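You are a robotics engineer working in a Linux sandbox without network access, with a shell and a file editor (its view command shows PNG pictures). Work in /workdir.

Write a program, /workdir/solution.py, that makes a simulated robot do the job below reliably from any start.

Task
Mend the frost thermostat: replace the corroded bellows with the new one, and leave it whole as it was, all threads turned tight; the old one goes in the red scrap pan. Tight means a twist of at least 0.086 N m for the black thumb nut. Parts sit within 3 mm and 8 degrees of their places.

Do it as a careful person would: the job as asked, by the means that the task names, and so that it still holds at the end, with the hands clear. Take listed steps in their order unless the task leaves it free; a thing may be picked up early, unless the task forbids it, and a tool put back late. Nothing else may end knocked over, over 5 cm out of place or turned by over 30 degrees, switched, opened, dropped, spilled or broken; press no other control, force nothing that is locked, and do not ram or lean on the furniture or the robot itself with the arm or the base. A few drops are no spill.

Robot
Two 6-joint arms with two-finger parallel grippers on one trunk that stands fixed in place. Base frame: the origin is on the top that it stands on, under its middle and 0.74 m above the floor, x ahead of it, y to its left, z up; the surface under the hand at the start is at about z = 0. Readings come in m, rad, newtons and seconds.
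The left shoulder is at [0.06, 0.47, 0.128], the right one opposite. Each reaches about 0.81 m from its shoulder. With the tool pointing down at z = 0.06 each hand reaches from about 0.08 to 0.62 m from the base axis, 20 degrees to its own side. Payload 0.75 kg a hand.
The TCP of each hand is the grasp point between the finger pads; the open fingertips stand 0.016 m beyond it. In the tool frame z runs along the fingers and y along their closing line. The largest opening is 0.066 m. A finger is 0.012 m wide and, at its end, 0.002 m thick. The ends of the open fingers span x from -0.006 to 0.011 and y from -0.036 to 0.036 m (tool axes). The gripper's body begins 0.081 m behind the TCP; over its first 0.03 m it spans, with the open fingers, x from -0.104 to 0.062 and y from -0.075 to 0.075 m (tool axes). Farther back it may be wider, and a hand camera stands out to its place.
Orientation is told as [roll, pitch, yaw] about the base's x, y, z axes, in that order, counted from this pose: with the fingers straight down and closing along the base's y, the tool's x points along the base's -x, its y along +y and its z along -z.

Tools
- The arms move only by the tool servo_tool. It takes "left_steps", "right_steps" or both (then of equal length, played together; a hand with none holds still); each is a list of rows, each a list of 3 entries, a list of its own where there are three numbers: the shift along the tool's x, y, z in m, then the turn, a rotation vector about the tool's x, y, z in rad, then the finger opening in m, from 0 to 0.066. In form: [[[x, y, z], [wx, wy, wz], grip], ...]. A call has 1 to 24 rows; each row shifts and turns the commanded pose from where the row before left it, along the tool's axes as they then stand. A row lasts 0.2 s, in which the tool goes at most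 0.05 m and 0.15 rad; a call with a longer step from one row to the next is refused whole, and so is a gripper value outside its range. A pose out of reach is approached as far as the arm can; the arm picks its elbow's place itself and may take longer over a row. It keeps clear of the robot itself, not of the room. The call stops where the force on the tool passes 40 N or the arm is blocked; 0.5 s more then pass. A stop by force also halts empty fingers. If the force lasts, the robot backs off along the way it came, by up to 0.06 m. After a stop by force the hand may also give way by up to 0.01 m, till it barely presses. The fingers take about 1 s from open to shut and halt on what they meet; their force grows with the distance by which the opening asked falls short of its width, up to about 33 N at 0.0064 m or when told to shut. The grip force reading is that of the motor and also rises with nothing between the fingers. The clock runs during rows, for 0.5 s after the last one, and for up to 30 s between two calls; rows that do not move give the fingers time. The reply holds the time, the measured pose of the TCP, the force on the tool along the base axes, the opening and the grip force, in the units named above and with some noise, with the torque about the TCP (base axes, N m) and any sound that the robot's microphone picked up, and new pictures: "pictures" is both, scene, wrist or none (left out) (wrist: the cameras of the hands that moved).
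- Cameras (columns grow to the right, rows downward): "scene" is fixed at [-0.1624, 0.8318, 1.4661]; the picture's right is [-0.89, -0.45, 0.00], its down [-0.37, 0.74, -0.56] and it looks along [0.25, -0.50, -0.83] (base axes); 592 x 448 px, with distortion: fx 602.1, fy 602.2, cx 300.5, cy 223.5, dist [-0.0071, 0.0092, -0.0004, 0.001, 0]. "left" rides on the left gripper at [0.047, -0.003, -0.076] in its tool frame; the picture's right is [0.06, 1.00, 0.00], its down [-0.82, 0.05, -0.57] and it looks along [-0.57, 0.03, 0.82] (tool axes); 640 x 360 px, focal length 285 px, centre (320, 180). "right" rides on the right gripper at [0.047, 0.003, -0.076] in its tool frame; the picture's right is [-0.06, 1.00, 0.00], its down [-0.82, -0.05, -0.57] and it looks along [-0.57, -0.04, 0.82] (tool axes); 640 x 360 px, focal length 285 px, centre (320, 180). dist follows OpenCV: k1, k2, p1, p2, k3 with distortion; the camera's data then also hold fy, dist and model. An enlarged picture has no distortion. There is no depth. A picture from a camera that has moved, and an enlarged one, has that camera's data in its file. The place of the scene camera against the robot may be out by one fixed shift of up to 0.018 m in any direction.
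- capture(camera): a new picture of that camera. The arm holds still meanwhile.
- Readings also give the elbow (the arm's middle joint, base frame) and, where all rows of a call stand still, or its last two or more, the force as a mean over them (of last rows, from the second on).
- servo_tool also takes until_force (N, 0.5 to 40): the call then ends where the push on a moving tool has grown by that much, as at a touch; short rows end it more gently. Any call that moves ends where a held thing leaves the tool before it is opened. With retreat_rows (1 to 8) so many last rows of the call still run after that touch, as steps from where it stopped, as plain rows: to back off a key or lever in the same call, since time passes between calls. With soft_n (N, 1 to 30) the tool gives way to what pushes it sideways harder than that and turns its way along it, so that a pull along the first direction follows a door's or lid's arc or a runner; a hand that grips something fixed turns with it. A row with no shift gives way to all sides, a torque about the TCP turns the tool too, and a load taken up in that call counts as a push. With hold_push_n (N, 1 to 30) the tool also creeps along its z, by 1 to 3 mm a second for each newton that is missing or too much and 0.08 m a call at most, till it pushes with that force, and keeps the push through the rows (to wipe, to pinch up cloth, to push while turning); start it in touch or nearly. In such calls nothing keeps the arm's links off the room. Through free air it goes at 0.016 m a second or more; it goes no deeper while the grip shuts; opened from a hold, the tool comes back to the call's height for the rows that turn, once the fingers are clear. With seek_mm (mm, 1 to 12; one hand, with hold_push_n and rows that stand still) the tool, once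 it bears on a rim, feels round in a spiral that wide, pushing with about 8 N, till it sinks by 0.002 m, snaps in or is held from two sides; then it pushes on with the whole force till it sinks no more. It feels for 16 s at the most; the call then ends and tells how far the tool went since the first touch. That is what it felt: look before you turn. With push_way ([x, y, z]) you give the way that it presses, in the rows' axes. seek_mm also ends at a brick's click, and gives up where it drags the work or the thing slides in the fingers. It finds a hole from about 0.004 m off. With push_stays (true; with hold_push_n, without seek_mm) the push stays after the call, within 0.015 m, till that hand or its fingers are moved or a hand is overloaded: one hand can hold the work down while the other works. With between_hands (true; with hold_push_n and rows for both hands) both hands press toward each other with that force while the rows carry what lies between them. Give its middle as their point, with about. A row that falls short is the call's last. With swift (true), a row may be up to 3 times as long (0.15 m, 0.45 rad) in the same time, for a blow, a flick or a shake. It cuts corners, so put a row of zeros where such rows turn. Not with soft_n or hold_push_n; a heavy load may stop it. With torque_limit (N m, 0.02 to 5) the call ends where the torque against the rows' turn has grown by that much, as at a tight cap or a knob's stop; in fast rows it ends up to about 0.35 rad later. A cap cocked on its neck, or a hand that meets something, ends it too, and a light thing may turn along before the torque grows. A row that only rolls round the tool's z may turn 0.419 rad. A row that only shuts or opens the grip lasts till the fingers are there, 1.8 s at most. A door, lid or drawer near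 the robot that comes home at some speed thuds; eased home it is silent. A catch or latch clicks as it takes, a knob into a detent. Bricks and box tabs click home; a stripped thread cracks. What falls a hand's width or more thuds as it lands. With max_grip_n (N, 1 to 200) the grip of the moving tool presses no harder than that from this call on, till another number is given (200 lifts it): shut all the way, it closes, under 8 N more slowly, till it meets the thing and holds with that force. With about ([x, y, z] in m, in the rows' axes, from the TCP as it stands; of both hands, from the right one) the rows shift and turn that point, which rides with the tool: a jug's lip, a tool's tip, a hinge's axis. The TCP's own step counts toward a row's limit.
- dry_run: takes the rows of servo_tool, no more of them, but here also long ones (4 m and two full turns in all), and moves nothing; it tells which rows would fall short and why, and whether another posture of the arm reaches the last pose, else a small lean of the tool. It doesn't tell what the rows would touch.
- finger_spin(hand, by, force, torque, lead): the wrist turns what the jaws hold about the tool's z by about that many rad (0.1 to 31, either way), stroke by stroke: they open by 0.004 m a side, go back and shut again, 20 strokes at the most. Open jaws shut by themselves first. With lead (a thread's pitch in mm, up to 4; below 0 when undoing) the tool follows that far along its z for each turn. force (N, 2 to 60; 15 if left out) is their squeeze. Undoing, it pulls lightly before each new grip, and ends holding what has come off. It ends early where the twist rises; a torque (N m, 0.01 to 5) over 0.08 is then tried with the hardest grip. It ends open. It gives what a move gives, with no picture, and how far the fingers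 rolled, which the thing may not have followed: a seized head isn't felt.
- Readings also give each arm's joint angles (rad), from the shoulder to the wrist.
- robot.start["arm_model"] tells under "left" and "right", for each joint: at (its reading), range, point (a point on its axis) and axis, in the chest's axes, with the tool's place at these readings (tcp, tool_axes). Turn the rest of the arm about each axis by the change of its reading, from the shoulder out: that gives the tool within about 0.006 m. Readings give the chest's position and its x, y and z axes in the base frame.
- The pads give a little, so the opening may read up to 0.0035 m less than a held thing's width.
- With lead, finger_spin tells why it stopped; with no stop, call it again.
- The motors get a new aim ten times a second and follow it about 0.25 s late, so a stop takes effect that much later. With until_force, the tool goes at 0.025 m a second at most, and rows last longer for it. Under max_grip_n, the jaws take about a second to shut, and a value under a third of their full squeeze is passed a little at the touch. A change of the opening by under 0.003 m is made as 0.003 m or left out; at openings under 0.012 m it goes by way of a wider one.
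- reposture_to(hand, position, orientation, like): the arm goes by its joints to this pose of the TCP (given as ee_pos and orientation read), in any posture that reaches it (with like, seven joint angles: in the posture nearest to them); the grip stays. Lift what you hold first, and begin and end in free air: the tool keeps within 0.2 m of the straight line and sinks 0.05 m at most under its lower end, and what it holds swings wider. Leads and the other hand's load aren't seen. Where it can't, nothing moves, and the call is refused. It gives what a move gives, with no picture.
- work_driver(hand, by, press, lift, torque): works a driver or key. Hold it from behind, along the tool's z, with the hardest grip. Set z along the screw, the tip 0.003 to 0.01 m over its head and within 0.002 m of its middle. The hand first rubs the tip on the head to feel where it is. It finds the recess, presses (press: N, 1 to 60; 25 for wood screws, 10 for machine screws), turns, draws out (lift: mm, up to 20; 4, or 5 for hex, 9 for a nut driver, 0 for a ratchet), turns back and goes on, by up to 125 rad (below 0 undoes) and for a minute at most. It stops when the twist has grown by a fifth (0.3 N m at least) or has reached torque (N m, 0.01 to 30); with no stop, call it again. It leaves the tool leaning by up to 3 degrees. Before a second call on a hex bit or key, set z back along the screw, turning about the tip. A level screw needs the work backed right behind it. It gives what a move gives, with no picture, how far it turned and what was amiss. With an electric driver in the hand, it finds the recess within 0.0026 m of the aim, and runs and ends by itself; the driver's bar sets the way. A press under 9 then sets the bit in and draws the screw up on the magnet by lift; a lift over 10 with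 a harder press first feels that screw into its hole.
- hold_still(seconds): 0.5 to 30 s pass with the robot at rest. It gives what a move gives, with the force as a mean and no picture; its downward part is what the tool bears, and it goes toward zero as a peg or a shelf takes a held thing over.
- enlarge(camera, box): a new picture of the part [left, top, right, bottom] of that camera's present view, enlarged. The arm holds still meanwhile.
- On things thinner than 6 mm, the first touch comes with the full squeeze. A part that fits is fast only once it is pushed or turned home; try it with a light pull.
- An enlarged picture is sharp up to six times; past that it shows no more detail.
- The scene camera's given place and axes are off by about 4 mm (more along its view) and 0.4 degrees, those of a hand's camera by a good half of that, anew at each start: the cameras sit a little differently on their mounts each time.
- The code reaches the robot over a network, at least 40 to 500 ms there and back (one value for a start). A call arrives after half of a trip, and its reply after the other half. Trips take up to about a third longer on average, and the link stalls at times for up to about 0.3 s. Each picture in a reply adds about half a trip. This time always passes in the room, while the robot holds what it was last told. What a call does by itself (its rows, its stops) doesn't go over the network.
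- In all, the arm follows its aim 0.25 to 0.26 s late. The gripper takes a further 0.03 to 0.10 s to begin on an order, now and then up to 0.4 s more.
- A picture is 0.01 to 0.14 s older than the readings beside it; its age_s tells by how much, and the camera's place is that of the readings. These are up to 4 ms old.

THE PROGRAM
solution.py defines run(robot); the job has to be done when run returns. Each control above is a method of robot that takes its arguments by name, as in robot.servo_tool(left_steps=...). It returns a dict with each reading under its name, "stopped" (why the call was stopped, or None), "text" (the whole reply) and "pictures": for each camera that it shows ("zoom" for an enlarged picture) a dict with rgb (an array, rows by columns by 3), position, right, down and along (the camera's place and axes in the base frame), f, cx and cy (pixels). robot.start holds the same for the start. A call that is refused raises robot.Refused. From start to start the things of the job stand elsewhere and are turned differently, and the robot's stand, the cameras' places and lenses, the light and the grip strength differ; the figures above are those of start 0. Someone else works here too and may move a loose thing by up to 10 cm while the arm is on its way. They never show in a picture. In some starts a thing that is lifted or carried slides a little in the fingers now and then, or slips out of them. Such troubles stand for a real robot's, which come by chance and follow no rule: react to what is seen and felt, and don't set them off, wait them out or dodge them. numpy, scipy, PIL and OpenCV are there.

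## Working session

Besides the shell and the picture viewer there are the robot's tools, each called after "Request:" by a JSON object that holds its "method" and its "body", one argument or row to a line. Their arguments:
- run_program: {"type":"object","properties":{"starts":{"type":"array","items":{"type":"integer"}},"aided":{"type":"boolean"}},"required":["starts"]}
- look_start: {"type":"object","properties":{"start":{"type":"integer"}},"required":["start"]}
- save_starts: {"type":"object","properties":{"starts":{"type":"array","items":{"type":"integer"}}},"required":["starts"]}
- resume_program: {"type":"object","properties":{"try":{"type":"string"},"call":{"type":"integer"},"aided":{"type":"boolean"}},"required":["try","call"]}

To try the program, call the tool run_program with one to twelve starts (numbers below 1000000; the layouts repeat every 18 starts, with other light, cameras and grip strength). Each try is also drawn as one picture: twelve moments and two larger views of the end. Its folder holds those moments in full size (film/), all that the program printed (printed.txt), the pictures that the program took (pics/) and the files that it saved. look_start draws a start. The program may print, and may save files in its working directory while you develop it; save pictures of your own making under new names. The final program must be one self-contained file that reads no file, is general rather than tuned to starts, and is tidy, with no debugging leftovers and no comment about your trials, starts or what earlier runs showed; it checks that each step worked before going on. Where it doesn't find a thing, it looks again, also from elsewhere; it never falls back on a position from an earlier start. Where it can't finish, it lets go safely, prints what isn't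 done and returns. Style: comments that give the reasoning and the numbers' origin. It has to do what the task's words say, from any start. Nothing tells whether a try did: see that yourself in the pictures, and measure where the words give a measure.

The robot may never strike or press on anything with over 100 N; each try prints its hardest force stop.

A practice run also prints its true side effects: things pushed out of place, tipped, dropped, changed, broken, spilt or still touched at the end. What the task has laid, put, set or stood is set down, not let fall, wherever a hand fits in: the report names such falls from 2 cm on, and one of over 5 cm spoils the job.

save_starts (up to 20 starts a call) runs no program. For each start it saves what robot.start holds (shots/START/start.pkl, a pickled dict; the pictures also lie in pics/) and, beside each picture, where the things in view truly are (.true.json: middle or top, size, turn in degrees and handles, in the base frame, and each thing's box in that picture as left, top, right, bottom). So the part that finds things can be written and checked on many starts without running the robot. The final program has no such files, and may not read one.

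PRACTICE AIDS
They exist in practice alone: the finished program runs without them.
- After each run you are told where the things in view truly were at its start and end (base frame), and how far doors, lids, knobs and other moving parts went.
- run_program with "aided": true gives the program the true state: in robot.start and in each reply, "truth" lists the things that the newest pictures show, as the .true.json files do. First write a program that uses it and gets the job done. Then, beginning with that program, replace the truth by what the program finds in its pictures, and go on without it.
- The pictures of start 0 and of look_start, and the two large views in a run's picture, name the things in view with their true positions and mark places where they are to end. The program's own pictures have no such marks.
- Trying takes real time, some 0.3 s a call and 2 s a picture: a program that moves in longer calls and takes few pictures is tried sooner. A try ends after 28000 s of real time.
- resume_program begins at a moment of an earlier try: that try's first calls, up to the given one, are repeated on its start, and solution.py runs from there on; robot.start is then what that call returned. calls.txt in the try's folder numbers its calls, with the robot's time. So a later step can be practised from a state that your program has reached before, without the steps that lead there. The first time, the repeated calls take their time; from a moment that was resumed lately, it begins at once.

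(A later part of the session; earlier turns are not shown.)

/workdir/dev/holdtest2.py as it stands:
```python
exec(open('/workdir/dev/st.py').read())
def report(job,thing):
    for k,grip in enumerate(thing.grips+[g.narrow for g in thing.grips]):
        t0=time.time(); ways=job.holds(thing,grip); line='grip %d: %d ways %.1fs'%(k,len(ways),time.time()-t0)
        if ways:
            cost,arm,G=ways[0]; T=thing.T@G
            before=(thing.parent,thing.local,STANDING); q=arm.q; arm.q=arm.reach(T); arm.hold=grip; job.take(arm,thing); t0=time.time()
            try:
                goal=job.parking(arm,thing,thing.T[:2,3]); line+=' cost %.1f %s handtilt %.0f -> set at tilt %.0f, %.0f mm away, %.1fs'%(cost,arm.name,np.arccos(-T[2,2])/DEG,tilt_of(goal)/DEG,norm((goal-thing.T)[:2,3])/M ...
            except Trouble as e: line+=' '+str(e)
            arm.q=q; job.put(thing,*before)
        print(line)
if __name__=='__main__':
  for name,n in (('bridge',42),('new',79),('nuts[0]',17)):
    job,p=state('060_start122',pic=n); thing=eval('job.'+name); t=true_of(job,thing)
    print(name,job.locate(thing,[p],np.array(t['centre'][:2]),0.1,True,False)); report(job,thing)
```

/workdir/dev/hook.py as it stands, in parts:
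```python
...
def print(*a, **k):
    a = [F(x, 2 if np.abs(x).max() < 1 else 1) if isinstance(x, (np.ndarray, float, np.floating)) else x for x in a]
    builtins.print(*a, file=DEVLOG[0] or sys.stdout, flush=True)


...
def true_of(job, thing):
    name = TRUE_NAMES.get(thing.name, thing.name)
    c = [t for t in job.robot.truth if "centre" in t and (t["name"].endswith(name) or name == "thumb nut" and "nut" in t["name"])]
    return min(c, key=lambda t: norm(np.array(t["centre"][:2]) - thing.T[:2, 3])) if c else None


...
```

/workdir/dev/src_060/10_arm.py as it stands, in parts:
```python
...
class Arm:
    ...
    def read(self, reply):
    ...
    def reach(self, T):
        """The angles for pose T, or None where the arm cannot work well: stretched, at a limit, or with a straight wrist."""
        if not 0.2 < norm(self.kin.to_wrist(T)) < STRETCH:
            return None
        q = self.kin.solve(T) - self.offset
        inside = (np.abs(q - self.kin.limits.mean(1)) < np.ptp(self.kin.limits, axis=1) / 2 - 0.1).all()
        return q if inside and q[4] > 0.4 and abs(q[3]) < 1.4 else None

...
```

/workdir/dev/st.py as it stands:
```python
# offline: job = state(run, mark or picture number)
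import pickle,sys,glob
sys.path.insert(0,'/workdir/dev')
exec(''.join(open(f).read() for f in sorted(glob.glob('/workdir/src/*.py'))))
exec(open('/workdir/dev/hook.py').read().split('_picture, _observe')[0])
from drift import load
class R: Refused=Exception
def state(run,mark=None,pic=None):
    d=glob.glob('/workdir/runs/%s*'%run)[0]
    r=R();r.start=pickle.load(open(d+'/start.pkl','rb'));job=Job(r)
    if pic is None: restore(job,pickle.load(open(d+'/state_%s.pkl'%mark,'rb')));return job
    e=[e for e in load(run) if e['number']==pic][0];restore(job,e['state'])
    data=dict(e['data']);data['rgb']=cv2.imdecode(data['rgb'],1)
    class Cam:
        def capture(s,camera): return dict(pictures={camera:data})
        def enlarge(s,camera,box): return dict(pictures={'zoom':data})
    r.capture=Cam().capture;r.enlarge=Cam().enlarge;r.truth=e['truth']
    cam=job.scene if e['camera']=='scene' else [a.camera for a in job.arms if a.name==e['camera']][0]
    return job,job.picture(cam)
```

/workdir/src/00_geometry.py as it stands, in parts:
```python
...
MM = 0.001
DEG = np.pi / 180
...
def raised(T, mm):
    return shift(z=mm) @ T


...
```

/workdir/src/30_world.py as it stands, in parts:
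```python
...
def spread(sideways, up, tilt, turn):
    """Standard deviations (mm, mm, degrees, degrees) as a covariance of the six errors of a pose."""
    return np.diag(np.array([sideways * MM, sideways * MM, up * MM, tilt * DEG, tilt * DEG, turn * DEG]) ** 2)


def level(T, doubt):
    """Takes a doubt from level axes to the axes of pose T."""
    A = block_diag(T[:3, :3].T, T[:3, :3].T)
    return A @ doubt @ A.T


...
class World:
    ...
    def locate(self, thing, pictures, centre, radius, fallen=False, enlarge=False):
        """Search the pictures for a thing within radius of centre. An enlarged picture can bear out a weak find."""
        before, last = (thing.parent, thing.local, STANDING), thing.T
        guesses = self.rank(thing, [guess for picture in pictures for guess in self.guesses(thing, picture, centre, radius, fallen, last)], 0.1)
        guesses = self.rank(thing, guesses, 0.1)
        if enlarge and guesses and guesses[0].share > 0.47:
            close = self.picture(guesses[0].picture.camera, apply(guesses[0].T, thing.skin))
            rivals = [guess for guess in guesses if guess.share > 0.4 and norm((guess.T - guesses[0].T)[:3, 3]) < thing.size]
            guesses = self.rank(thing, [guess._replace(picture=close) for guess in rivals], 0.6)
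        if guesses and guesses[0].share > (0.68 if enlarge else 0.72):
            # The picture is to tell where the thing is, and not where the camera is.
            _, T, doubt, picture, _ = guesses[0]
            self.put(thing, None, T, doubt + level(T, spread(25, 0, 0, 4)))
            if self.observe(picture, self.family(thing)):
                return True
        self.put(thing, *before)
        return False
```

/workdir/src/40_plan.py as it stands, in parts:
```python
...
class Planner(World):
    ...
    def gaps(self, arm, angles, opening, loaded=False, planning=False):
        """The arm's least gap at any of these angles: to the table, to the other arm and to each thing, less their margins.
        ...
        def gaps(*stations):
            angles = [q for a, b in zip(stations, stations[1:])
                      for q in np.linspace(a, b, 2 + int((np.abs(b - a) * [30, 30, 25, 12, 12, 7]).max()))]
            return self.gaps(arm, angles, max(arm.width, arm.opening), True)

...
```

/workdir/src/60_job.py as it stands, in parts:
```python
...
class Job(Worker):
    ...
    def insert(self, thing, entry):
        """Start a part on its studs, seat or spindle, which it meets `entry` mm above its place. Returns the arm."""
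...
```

```bash
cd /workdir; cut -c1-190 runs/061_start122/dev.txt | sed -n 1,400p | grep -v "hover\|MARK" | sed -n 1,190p
```

```text
  p1 c309 l thermo 0.96 n=448 d=-0.7,0.7,-0.8 0.1 e 3,-1,0 -1
   shut bridge 0.0230
  p2 c316 l bridge 0.90 n=181 d=0.0,0.1,-0.6 0.2 e 3,-2,1 -0
  p2 c316 l thermo 0.83 n=188 d=-0.1,-1.6,-0.2 0.1 e 3,-1,0 -0
     lower -> -1.5,1.1,-0.4 0.21,0.24,-0.16 F 1.1,-0.3,12.7
  p3 c320 l thermo 0.91 n=290 d=-0.6,0.1,-0.4 0.2 e 3,-1,0 -0
  p3 c320 l bridge 0.95 n=217 d=1.0,-0.0,-0.2 0.2 e 4,-2,-0 -0
  p4 c322 l thermo 0.89 n=289 d=-0.0,-0.0,-0.0 0.1 e 3,-1,0 -0
  p4 c322 l bridge 0.94 n=216 d=-0.1,0.1,0.1 0.1 e 4,-2,-0 -1
   shut bridge 0.0230
   DROP bridge from -71.8,12.7,64.7 -> at 329,166,18 on plate -102,-2,18 yaw 167.0 tilt 0 z [0.0, 0.035]
   TROUBLE something has slipped from the left hand
     rank bridge 0.90 0.76 b0.10 t0 333,164,-0 | 0.89 0.76 b0.08 t0 333,164,-0 | 0.40 0.30 b0.10 t1 284,66,35 6
     rank bridge 0.90 0.76 b0.10 t0 333,164,-0 | 0.89 0.76 b0.08 t0 333,164,-0 | 0.25 0.15 b0.10 t1 284,66,35 4
     rank bridge 1.27 0.78 b0.10 t0 333,164,-0 | 1.25 0.78 b0.08 t0 333,164,-0 2
  p6 c333 l bridge FAIL 0.10 n=283 d=0.0,0.0,-0.0 0.0 e 4,-2,-0 -1
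     rank bridge 1.01 0.82 b0.14 t0 333,165,0 | 0.99 0.82 b0.12 t0 333,165,0 | 0.40 0.25 b0.10 t2 285,67,30 4
     rank bridge 1.01 0.82 b0.14 t0 333,165,0 | 0.99 0.82 b0.12 t0 333,165,0 | 0.40 0.25 b0.10 t3 284,68,28 4
     rank bridge 1.23 0.82 b0.14 t0 334,164,0 | 1.20 0.82 b0.12 t0 334,164,0 2
  p8 c336 l bridge 0.82 n=302 d=0.2,-0.1,-0.3 0.1 e 5,-2,-0 -1
  p9 c338 l thermo 0.91 n=262 d=0.1,0.2,0.4 0.1 e 3,-1,0 -0
  p9 c338 l bridge 0.91 n=224 d=0.5,-0.3,-0.0 0.1 e 4,-2,-0 -1
   shut bridge 0.0230
CYCLE bridge 0 in tries 1  real 64
   DROP bridge from -53.5,14.5,65.6 -> at 358,93,18 on plate -47,54,18 yaw -88.0 tilt 0 z [0.0, 0.035]
   TROUBLE something has slipped from the left hand
     rank bridge 1.15 0.92 b0.16 t0 361,91,-0 | 1.13 0.92 b0.14 t0 361,91,-0 | 0.84 0.74 b0.04 t6 358,90,7 40
     rank bridge 1.15 0.92 b0.16 t0 361,91,-0 | 1.13 0.92 b0.14 t0 361,91,-0 | 0.80 0.67 b0.05 t39 366,91,1 8
     rank bridge 1.49 0.90 b0.16 t0 362,90,-0 | 1.47 0.90 b0.14 t0 362,90,-0 | 0.50 0.31 b0.05 t40 366,91,-2 5
  p11 c352 l bridge FAIL 0.11 n=456 d=0.0,0.0,-0.0 0.0 e 4,-3,-0 -1
     rank bridge 1.16 0.92 b0.17 t0 361,90,0 | 1.14 0.92 b0.15 t0 361,90,0 | 0.92 0.81 b0.07 t10 363,90,2 46
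     rank bridge 1.16 0.92 b0.17 t0 361,90,0 | 1.14 0.92 b0.15 t0 361,90,0 | 0.73 0.64 b0.03 t11 354,98,21 8
     rank bridge 1.45 0.87 b0.17 t0 362,90,-0 | 1.42 0.87 b0.15 t0 362,90,-0 | 0.58 0.31 b0.03 t18 355,90,17 4
  p13 c355 l bridge 0.87 n=373 d=0.2,-0.2,-0.7 0.1 e 4,-4,-0 -1
  p14 c357 l thermo 0.82 n=32 d=-0.3,0.7,0.2 0.1 e 3,-2,0 -0
  p14 c357 l bridge 0.94 n=216 d=-0.6,-0.5,0.1 0.1 e 3,-3,-0 -1
   shut bridge 0.0230
  p15 c366 l bridge 0.87 n=180 d=0.0,0.3,-0.1 0.5 e 4,-2,-0 -1
     lower -> 0.95,-0.27,-0.54 -0.44,-0.46,0.13 F -0.6,-1.5,15.0
  p16 c370 l bridge 0.95 n=215 d=-0.1,-0.0,-0.3 0.1 e 4,-2,-0 -1
CYCLE bridge 0 out tries 1  real 78
  p17 c372 l bridge 0.95 n=218 d=0.1,-0.0,0.1 0.0 e 4,-2,-0 -1
   shut bridge 0.0230
   DROP bridge from -5.6,1.4,63.0 -> at 349,104,21 on plate -53,41,21 yaw -102.0 tilt 30 z [0.0, 0.042]
   TROUBLE something has slipped from the left hand
     rank bridge 0.87 0.80 b0.05 t90 340,104,12 | 0.70 0.72 b-0.04 t78 343,104,12 | 0.69 0.73 b-0.06 t78 339,104,20 18
     rank bridge 0.87 0.80 b0.05 t90 341,104,12 | 0.68 0.76 b-0.10 t82 327,103,39 | 0.68 0.72 b-0.06 t77 339,104,19 8
     rank bridge 0.90 0.79 b0.05 t90 341,104,12 | 0.66 0.67 b-0.06 t75 339,105,19 | 0.52 0.14 b-0.05 t111 330,106,13 6
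  p19 c385 l bridge 0.78 n=141 d=0.2,-0.7,-0.1 0.1 e -8,1,12 180
  p20 c388 l thermo 0.82 n=153 d=0.4,-0.5,1.0 0.2 e 4,-2,0 -0
  p20 c388 l bridge FAIL 0.21 n=202 d=-0.0,-0.0,0.0 0.0 e -8,0,12 180
  p20 c388 l bridge FAIL 0.19 n=201 d=-0.0,-0.0,0.0 0.0 e -8,0,12 180
   TROUBLE the bridge is not where it was
     rank bridge 1.03 0.91 b0.04 t31 344,104,6 | 0.92 0.85 b-0.01 t30 344,104,6 | 0.52 0.40 b0.10 t0 287,63,36 59
     rank bridge 0.99 0.87 b0.04 t31 344,104,6 | 0.95 0.89 b-0.01 t31 344,104,6 | 0.52 0.40 b0.10 t1 287,63,36 8
     rank bridge 1.29 0.84 b0.04 t30 344,104,6 | 1.23 0.84 b-0.01 t30 344,104,6 | 0.08 0.03 b-0.02 t47 357,123,1 3
  p22 c391 l bridge 0.84 n=592 d=-0.0,0.0,-0.0 0.0 e -5,-0,6 180
  p23 c393 l thermo 0.84 n=161 d=-0.0,-0.0,-0.2 0.1 e 4,-2,0 -0
  p23 c393 l bridge 0.92 n=338 d=0.0,-0.3,0.5 0.1 e -5,-0,6 180
   shut bridge 0.0230
CYCLE bridge 1 in tries 2  real 88
   DROP bridge from -12.9,6.3,66.1 -> at 283,65,51 on plate 9,-4,51 yaw 67.0 tilt 0 z [0.033, 0.068]
   TROUBLE something has slipped from the left hand
     rank bridge 0.97 0.82 b0.10 t0 287,63,33 | 0.14 0.04 b0.10 t0 298,80,0 2
     rank bridge 0.97 0.82 b0.10 t1 287,63,32 | 0.17 0.07 b0.10 t0 300,79,0 2
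     rank bridge 1.38 0.86 b0.10 t0 287,63,31 1
  p25 c408 l bridge 0.86 n=606 d=-0.0,-0.1,-0.1 0.0 e 4,-2,-2 180
  p26 c410 l thermo 0.95 n=441 d=0.2,0.5,-0.0 0.1 e 4,-2,0 -1
   shut bridge 0.0230
  p27 c416 l bridge 0.83 n=176 d=0.1,0.1,-0.3 0.6 e 4,-2,1 -180
  p27 c416 l thermo 0.83 n=182 d=0.0,-0.3,0.2 0.0 e 4,-2,0 -1
     lower -> -0.66,0.88,-0.72 0.35,0.31,0.09 F 2.5,-3.2,16.5
  p28 c420 l thermo 0.90 n=287 d=-0.2,-0.3,-0.3 0.1 e 4,-2,0 -1
  p28 c420 l bridge 0.95 n=222 d=0.5,0.1,-0.4 0.1 e 4,-2,-0 179
CYCLE bridge 1 out tries 1  real 60
  p29 c422 l thermo 0.88 n=294 d=0.1,0.1,0.1 0.1 e 4,-2,0 -1
  p29 c422 l bridge 0.94 n=221 d=-0.0,0.0,0.1 0.1 e 4,-2,-0 179
   shut bridge 0.0230
   DROP bridge from -32.2,8.3,65.3 -> at 316,180,12 on plate -111,-18,12 yaw -41.0 tilt 90 z [0.0, 0.024]
   TROUBLE something has slipped from the left hand
     rank bridge 0.87 0.72 b0.08 t90 309,164,12 | 0.35 0.23 b0.10 t2 288,64,36 | 0.19 0.08 b0.10 t0 310,107,-0 4
     rank bridge 0.87 0.72 b0.08 t90 309,164,12 | 0.48 0.35 b0.08 t90 314,171,12 | 0.37 0.24 b0.10 t3 289,64,37 4
     rank bridge 1.39 0.82 b0.08 t90 309,164,12 1
  p32 c436 l bridge 0.82 n=122 d=0.2,-0.3,-0.0 0.1 e -7,-16,12 180
  p33 c438 l thermo 0.81 n=117 d=-0.0,0.6,0.5 0.1 e 4,-2,0 -1
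  p33 c438 l bridge 0.76 n=193 d=0.6,0.0,0.6 0.2 e -7,-15,12 180
   shut bridge 0.0230
  p34 c446 l bridge 0.98 n=105 d=-0.1,-0.3,-0.9 0.5 e -3,4,4 179
     lower -> -0.8,-1.9,-0.3 -0.17,0.03,-0.28 F -1.5,0.7,8.9
     rank bridge 1.13 0.90 b0.17 t0 304,-60,-0 | 1.09 0.88 b0.15 t0 304,-60,-0 | 0.40 0.30 b0.10 t0 287,64,35 48
     rank bridge 1.15 0.92 b0.17 t0 304,-60,-0 | 1.10 0.89 b0.15 t0 304,-60,-0 | 0.40 0.30 b0.10 t0 287,64,35 8
     rank bridge 1.31 0.87 b0.17 t0 304,-60,-0 | 1.29 0.87 b0.15 t0 304,-60,-0 2
  p36 c451 l bridge 0.88 n=476 d=1.2,1.5,-2.9 0.6 e 3,-2,-0 180
  p37 c453 l bridge 0.98 n=248 d=-0.4,-1.2,1.8 0.3 e 3,-2,-0 180
   shut bridge 0.0230
CYCLE bridge 2 in tries 1  real 135
   DROP bridge from -110.4,14.9,64.1 -> at 339,164,12 on plate -105,9,12 yaw 128.0 tilt 90 z [0.0, 0.024]
   TROUBLE something has slipped from the left hand
     rank bridge 1.05 0.83 b0.15 t90 330,152,12 | 0.55 0.36 b0.17 t90 352,164,12 | 0.28 0.17 b0.10 t0 342,164,0 22
     rank bridge 1.05 0.83 b0.15 t90 330,152,12 | 0.49 0.37 b0.10 t2 291,64,23 | 0.30 0.19 b0.10 t0 341,164,0 8
     rank bridge 1.20 0.71 b0.15 t90 331,151,12 1
  p39 c469 l bridge FAIL 0.55 n=499 d=0.0,0.0,-0.0 0.0 e -8,-13,12 -1
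     rank bridge 0.75 0.63 b0.10 t2 287,64,36 | 0.59 0.43 b0.09 t90 329,151,12 | 0.39 0.29 b0.10 t0 349,168,0 4
     rank bridge 0.75 0.63 b0.10 t3 287,64,36 | 0.59 0.43 b0.09 t90 329,152,12 | 0.39 0.29 b0.10 t0 350,168,0 4
     rank bridge 0.58 0.53 b0.05 t109 329,148,15 | 0.45 0.34 b0.10 t0 345,165,0 | 0.33 0.22 b0.10 t1 286,65,28 4
     rank bridge 0.65 0.59 b0.05 t109 329,148,15 | 0.37 0.25 b0.10 t0 346,163,0 | 0.31 0.20 b0.10 t2 285,66,25 4
     rank bridge 0.98 0.60 b0.05 t109 329,146,15 1
     rank bridge 1.07 0.84 b0.16 t90 330,152,12 | 0.73 0.54 b0.14 t109 326,150,15 | 0.49 0.26 b0.15 t109 341,161,15 20
     rank bridge 1.07 0.84 b0.16 t90 331,151,12 | 0.73 0.54 b0.14 t109 326,150,15 | 0.49 0.26 b0.15 t109 339,159,15 8
     rank bridge 1.50 0.88 b0.16 t90 332,150,12 | 0.49 0.29 b0.14 t109 326,150,15 2
  p48 c483 l bridge FAIL 0.11 n=389 d=0.0,0.0,-0.0 0.0 e -7,-14,12 -1
     rank bridge 1.06 0.86 b0.12 t90 330,151,12 | 0.93 0.83 b0.08 t109 328,150,15 | 0.78 0.75 b-0.05 t91 328,150,24 10
     rank bridge 1.06 0.86 b0.12 t90 330,151,12 | 0.93 0.83 b0.08 t109 328,149,15 | 0.81 0.78 b-0.04 t93 327,150,24 8
     rank bridge 1.55 0.93 b0.12 t90 331,150,12 | 1.07 0.65 b-0.05 t90 329,150,18 | 0.80 0.69 b0.08 t109 328,149,15 4
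  p50 c486 l bridge 0.93 n=255 d=1.3,-0.9,0.2 0.3 e -8,-14,12 -1
  p51 c488 l thermo 0.80 n=160 d=1.1,1.4,0.7 0.5 e 4,-2,0 -1
  p51 c488 l bridge 0.65 n=193 d=0.5,0.1,-0.7 0.1 e -9,-13,12 -1
   shut bridge 0.0230
  p52 c498 l bridge 0.82 n=129 d=0.1,0.3,-0.7 1.1 e 4,-10,6 -0
  p52 c498 l thermo 0.83 n=50 d=-0.6,1.2,0.6 0.2 e 5,-3,0 -1
     lower -> -0.2,1.2,-1.1 -0.08,0.09,-0.31 F -5.4,5.2,10.3
     rank bridge 0.99 0.81 b0.12 t0 345,181,0 | 0.97 0.81 b0.10 t0 345,181,0 | 0.40 0.30 b0.10 t0 287,63,35 6
     rank bridge 0.99 0.81 b0.12 t0 345,181,0 | 0.97 0.81 b0.10 t0 345,181,0 | 0.40 0.30 b0.10 t0 287,63,35 3
     rank bridge 1.17 0.75 b0.12 t0 346,182,0 | 1.14 0.74 b0.10 t0 345,182,0 2
  p54 c503 l bridge 0.75 n=441 d=0.1,0.2,-0.6 0.4 e 5,-2,0 -1
CYCLE bridge 2 out tries 1  real 116
  p55 c506 r thermo 0.91 n=286 d=0.6,-0.3,-0.8 0.5 e 5,-3,0 -1
   shut corroded bellows 0.0366
  p56 c515 r bellow 0.82 n=79 d=-1.0,0.3,-1.0 0.6 e -0,-2,-0 -0
  p56 c515 r pan 0.86 n=178 d=-0.2,1.3,0.2 0.6 e 4,-2,0 180
  p57 c517 r bellow 0.96 n=81 d=-0.1,-0.1,-0.4 0.8 e -0,-2,-1 -1
     lower -> 1.3,1.2,-1.4 0.30,-0.23,-0.05 F 2.5,0.9,14.4
  p58 c521 r bellow 0.98 n=79 d=0.5,0.2,-1.9 0.0 e -0,-1,-1 0
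  p59 c524 l bellow 0.98 n=94 d=1.2,1.4,0.9 0.1 e 6,1,1 69
   shut new bellows 0.0368
   DROP new bellows from 7.5,-70.7,58.7 -> at 78,240,32 on plate -74,-262,31 yaw -69.0 tilt 0 z [0.022, 0.043]
   TROUBLE something has slipped from the left hand
     rank new bellows 0.70 0.56 b0.12 t90 110,109,19 | 0.66 0.56 b0.09 t0 111,140,-0 | 0.66 0.50 b0.14 t90 95,113,19 70
     rank new bellows 0.73 0.62 b0.09 t0 112,139,-0 | 0.70 0.56 b0.12 t90 110,110,19 | 0.60 0.44 b0.14 t90 96,116,19 8
     rank new bellows 1.33 0.87 b0.10 t180 111,133,21 | 1.28 0.87 b0.07 t180 115,140,21 | 1.27 0.87 b0.12 t0 110,130,0 7
  p63 c538 s bellow 0.87 n=74 d=2.0,-2.9,-13.5 0.1 e 37,-103,-1 -111
  p64 c541 r bellow 0.98 n=172 d=-1.3,0.0,-3.4 0.4 e 38,-104,-1 -111
  p65 c543 r bellow 0.98 n=147 d=0.3,0.4,-0.4 0.1 e 38,-104,-1 -111
   shut new bellows 0.0368
  p66 c551 r bellow 0.74 n=149 d=-0.9,1.7,1.5 0.3 e 7,-14,23 -59
  p66 c551 r thermo 0.89 n=90 d=2.6,0.4,-2.1 0.4 e 4,-4,0 -1
     lower -> 0.9,1.4,1.5 0.22,0.27,-0.42 F 2.3,1.0,7.1
     rank new bellows 0.85 0.69 b0.12 t90 298,-36,19 | 0.83 0.69 b0.09 t90 311,-56,19 | 0.55 0.42 b0.09 t90 293,-50,19 65
     rank new bellows 0.85 0.69 b0.12 t90 297,-36,19 | 0.77 0.63 b0.09 t90 312,-56,19 | 0.55 0.42 b0.09 t90 289,-50,19 8
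     rank new bellows 1.11 0.74 b0.09 t90 311,-55,19 | 1.03 0.65 b0.12 t90 297,-34,19 | 0.38 0.25 b0.06 t180 305,-47,21 4
  p72 c562 r bellow 0.74 n=233 d=2.0,0.1,-0.2 0.2 e 6,-11,21 83
  p73 c564 r bellow 0.95 n=108 d=-0.6,0.5,-0.1 0.2 e 6,-12,21 87
   shut new bellows 0.0366
  p74 c573 r bellow 0.95 n=101 d=0.6,-0.0,0.2 0.3 e 4,-4,5 170
  p74 c573 r thermo 0.88 n=141 d=0.1,-0.2,1.0 0.2 e 4,-4,0 -1
     lower -> 0.78,0.18,-0.61 -0.38,0.20,-0.22 F 4.6,3.3,7.0
     rank new bellows 1.05 0.92 b0.10 t0 320,-43,0 | 0.21 0.10 b0.10 t0 286,63,16 2
     rank new bellows 1.05 0.92 b0.10 t0 320,-43,0 | 0.22 0.11 b0.10 t1 286,63,17 2
     rank new bellows 1.50 0.97 b0.10 t0 319,-44,0 1
  p76 c578 r bellow 0.97 n=236 d=0.2,0.0,-0.5 0.1 e 1,-4,0 167
  p77 c580 r thermo 0.94 n=244 d=-0.9,-0.6,0.5 0.1 e 3,-4,0 -1
  p77 c580 r bellow 0.98 n=99 d=-0.1,0.2,0.5 0.1 e 1,-4,0 167
   shut new bellows 0.0368
CYCLE new bellows 0 in tries 1  real 212
   DROP new bellows from 98.8,55.3,57.3 -> at 366,-24,11 on plate 55,107,11 yaw -161.0 tilt 180 z [0.0, 0.021]
   TROUBLE something has slipped from the right hand
     rank new bellows 1.11 0.87 b0.17 t180 366,-28,21 | 1.07 0.85 b0.18 t0 364,-30,0 | 0.87 0.71 b0.14 t90 354,-43,19 69
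     rank new bellows 1.11 0.87 b0.17 t180 365,-29,21 | 1.07 0.85 b0.18 t0 364,-30,0 | 0.84 0.69 b0.14 t90 373,-25,19 8
     rank new bellows 1.42 0.96 b0.17 t180 366,-29,21 | 1.34 0.95 b0.18 t0 365,-29,-0 | 0.51 0.33 b0.13 t90 352,-41,19 4
  p79 c594 r bellow 0.96 n=288 d=0.2,-0.5,-0.2 0.2 e 0,-5,21 -19
CYCLE new bellows 0 out tries 1  real 22
  p80 c596 r thermo 0.92 n=168 d=-0.4,0.3,0.1 0.1 e 4,-4,0 -1
  p80 c596 r bellow 0.97 n=132 d=-1.3,-0.1,-0.2 0.1 e 1,-5,21 -19
   shut new bellows 0.0368
   DROP new bellows from 67.9,95.7,78.6 -> at 371,-15,11 on plate 45,108,11 yaw -159.0 tilt 180 z [0.0, 0.021]
   TROUBLE something has slipped from the right hand
     rank new bellows 0.90 0.79 b0.09 t180 372,-18,21 | 0.83 0.77 b0.06 t0 372,-22,-0 | 0.68 0.57 b0.11 t90 371,-37,19 82
     rank new bellows 0.90 0.79 b0.09 t180 371,-18,21 | 0.83 0.77 b0.06 t0 372,-22,-0 | 0.60 0.48 b0.11 t90 371,-37,19 8
     rank new bellows 1.07 0.90 b0.09 t180 371,-19,21 | 0.95 0.89 b0.06 t0 372,-22,-0 | 0.38 0.26 b0.12 t90 379,-14,19 8
  p82 c610 r bellow 0.90 n=98 d=0.1,-0.7,0.3 0.0 e 0,-5,21 -21
   TROUBLE no hand can get at the new bellows
     rank new bellows 0.82 0.71 b0.10 t180 372,-19,21 | 0.73 0.63 b0.10 t90 372,-37,19 | 0.66 0.56 b0.10 t90 381,-14,19 65
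     rank new bellows 0.82 0.71 b0.10 t180 372,-18,21 | 0.69 0.59 b0.10 t90 378,-12,19 | 0.69 0.59 b0.10 t90 372,-37,19 8
     rank new bellows 0.99 0.87 b0.10 t180 372,-19,21 | 0.50 0.40 b0.10 t90 378,-13,19 | 0.46 0.36 b0.10 t90 373,-37,19 6
  p84 c613 r bellow 0.87 n=79 d=0.0,-0.1,0.1 0.0 e 1,-4,21 -21
   TROUBLE no hand can get at the new bellows
CYCLE FAILED new bellows no hand can get at the new bellows
   truth [('plate', [286, 73, 25], -112.0, 0), ('bellows', [371, -15, 11], -159.0, 180), ('bridge', [341, 184, 18], 173.0, 0), ('nut', [395, 98, 5], -139.0, 0), ('nut', [238, -17, 5], -106.0
END calls 615 pictures 84 real 960
```

```bash
cd /workdir; python3 - <<'E'
import sys; sys.path.insert(0,'/workdir/dev'); from sub import *
sub('30','''doubt + level(T, spread(25, 0, 0, 4)))''','''doubt + level(T, spread(2 if enlarge else 25, 0, 0, 2 if enlarge else 4)))''')
E
cat > /tmp/t.py <<'E'
src=open('/workdir/dev/holdtest2.py').read().split("if __name__")[0]; exec(src)
job,p=state('061_start122',pic=84); thing=job.new; t=true_of(job,thing)
print(job.locate(thing,[p],np.array(t['centre'][:2]),0.1,True,False)); report(job,thing)
names=['table','arm']+[t.name for t in job.things]
grip=thing.grip.narrow; out=[]
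for arm in job.arms:
    for c,G in grip.steep:
        T=thing.T@G
        if T[2,2]<-0.65:
            a=[arm.reach(raised(T,45)),arm.reach(T)]
            if a[0] is not None and a[1] is not None:
                g=job.gaps(arm,a,grip.opening,planning=True); out.append((g.min()/MM,arm.name,names[g.argmin()],np.arccos(-T[2,2])/DEG))
print(len(out)); print(sorted(out)[::-1][:12])
for t in job.things: print(t.name,t.T[:3,3]/MM)
E
OMP_NUM_THREADS=1 python3 /tmp/t.py 2>&1 | grep -v rank
```

```text
False
grip 0: 10 ways 0.8s cost 20.4 right handtilt 38 -> set at tilt 77, 56 mm away, 0.1s
grip 1: 0 ways 0.0s
grip 2: 55 ways 2.3s cost 20.5 right handtilt 38 -> set at tilt 77, 56 mm away, 0.1s
grip 3: 0 ways 0.0s
389
[(np.float64(2.4837648452779097), 'right', 'new bellows', np.float64(22.32935098848113)), (np.float64(2.483764840973155), 'right', 'new bellows', np.float64(22.736476526475055)), (np.float64(2.4772659819368643), 'right', 'new bellows', np.float64(4.703046221786548)), (np.float64(2.4772659459357698), 'right', 'new bellows', np.float64(5.623531981413115)), (np.float64(2.4772647954897398), 'left', 'new bellows', np.float64(5.623531981413115)), (np.float64(2.4487155274019248), 'right', 'new bellows', np.float64(9.564994602422631)), (np.float64(2.421114285997793), 'right', 'new bellows', np.float64(9.564994602422631)), (np.float64(2.4211130278830906), 'right', 'new bellows', np.float64(10.276425734038114)), (np.float64(2.4209408759935798), 'left', 'new bellows', np.float64(10.276425734038114)), (np.float64(2.419786558314974), 'right', 'new bellows', np.float64(4.703046221786548)), (np.float64(2.411813561790467), 'right', 'new bellows', np.float64(10.276425734038114)), (np.float64(2.411466867360691), 'left', 'new bellows', np.float64(10.276425734038114))]
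thermostat 289.4,69.1,0.3
corroded bellows 145.4,-170.3,3.0
bridge 345.0,181.1,0.0
cover 215.5,116.8,0.5
knob 363.5,21.1,0.1
thumb nut 378.1,99.2,-0.2
thumb nut 241.0,-16.8,-0.3
new bellows 379.0,-14.1,25.8
spares tray 82.0,237.3,-0.0
scrap pan 143.7,-172.5,0.0
leaflet 507.6,184.8,-0.0
card 441.6,187.7,-0.0
post's foot 0.00,0.00,0.00
post 0.0,0.0,80.0
```

```bash
cd /workdir && ls && wc -l src/*.py
```

```text
__pycache__
dev
pics
runs
shots
solution.py
src
start0
    95 src/00_geometry.py
   259 src/10_arm.py
   328 src/20_vision.py
    38 src/25_parts.py
   276 src/30_world.py
   210 src/40_plan.py
    42 src/45_dial.py
   294 src/50_skills.py
   511 src/60_job.py
  2053 total
```

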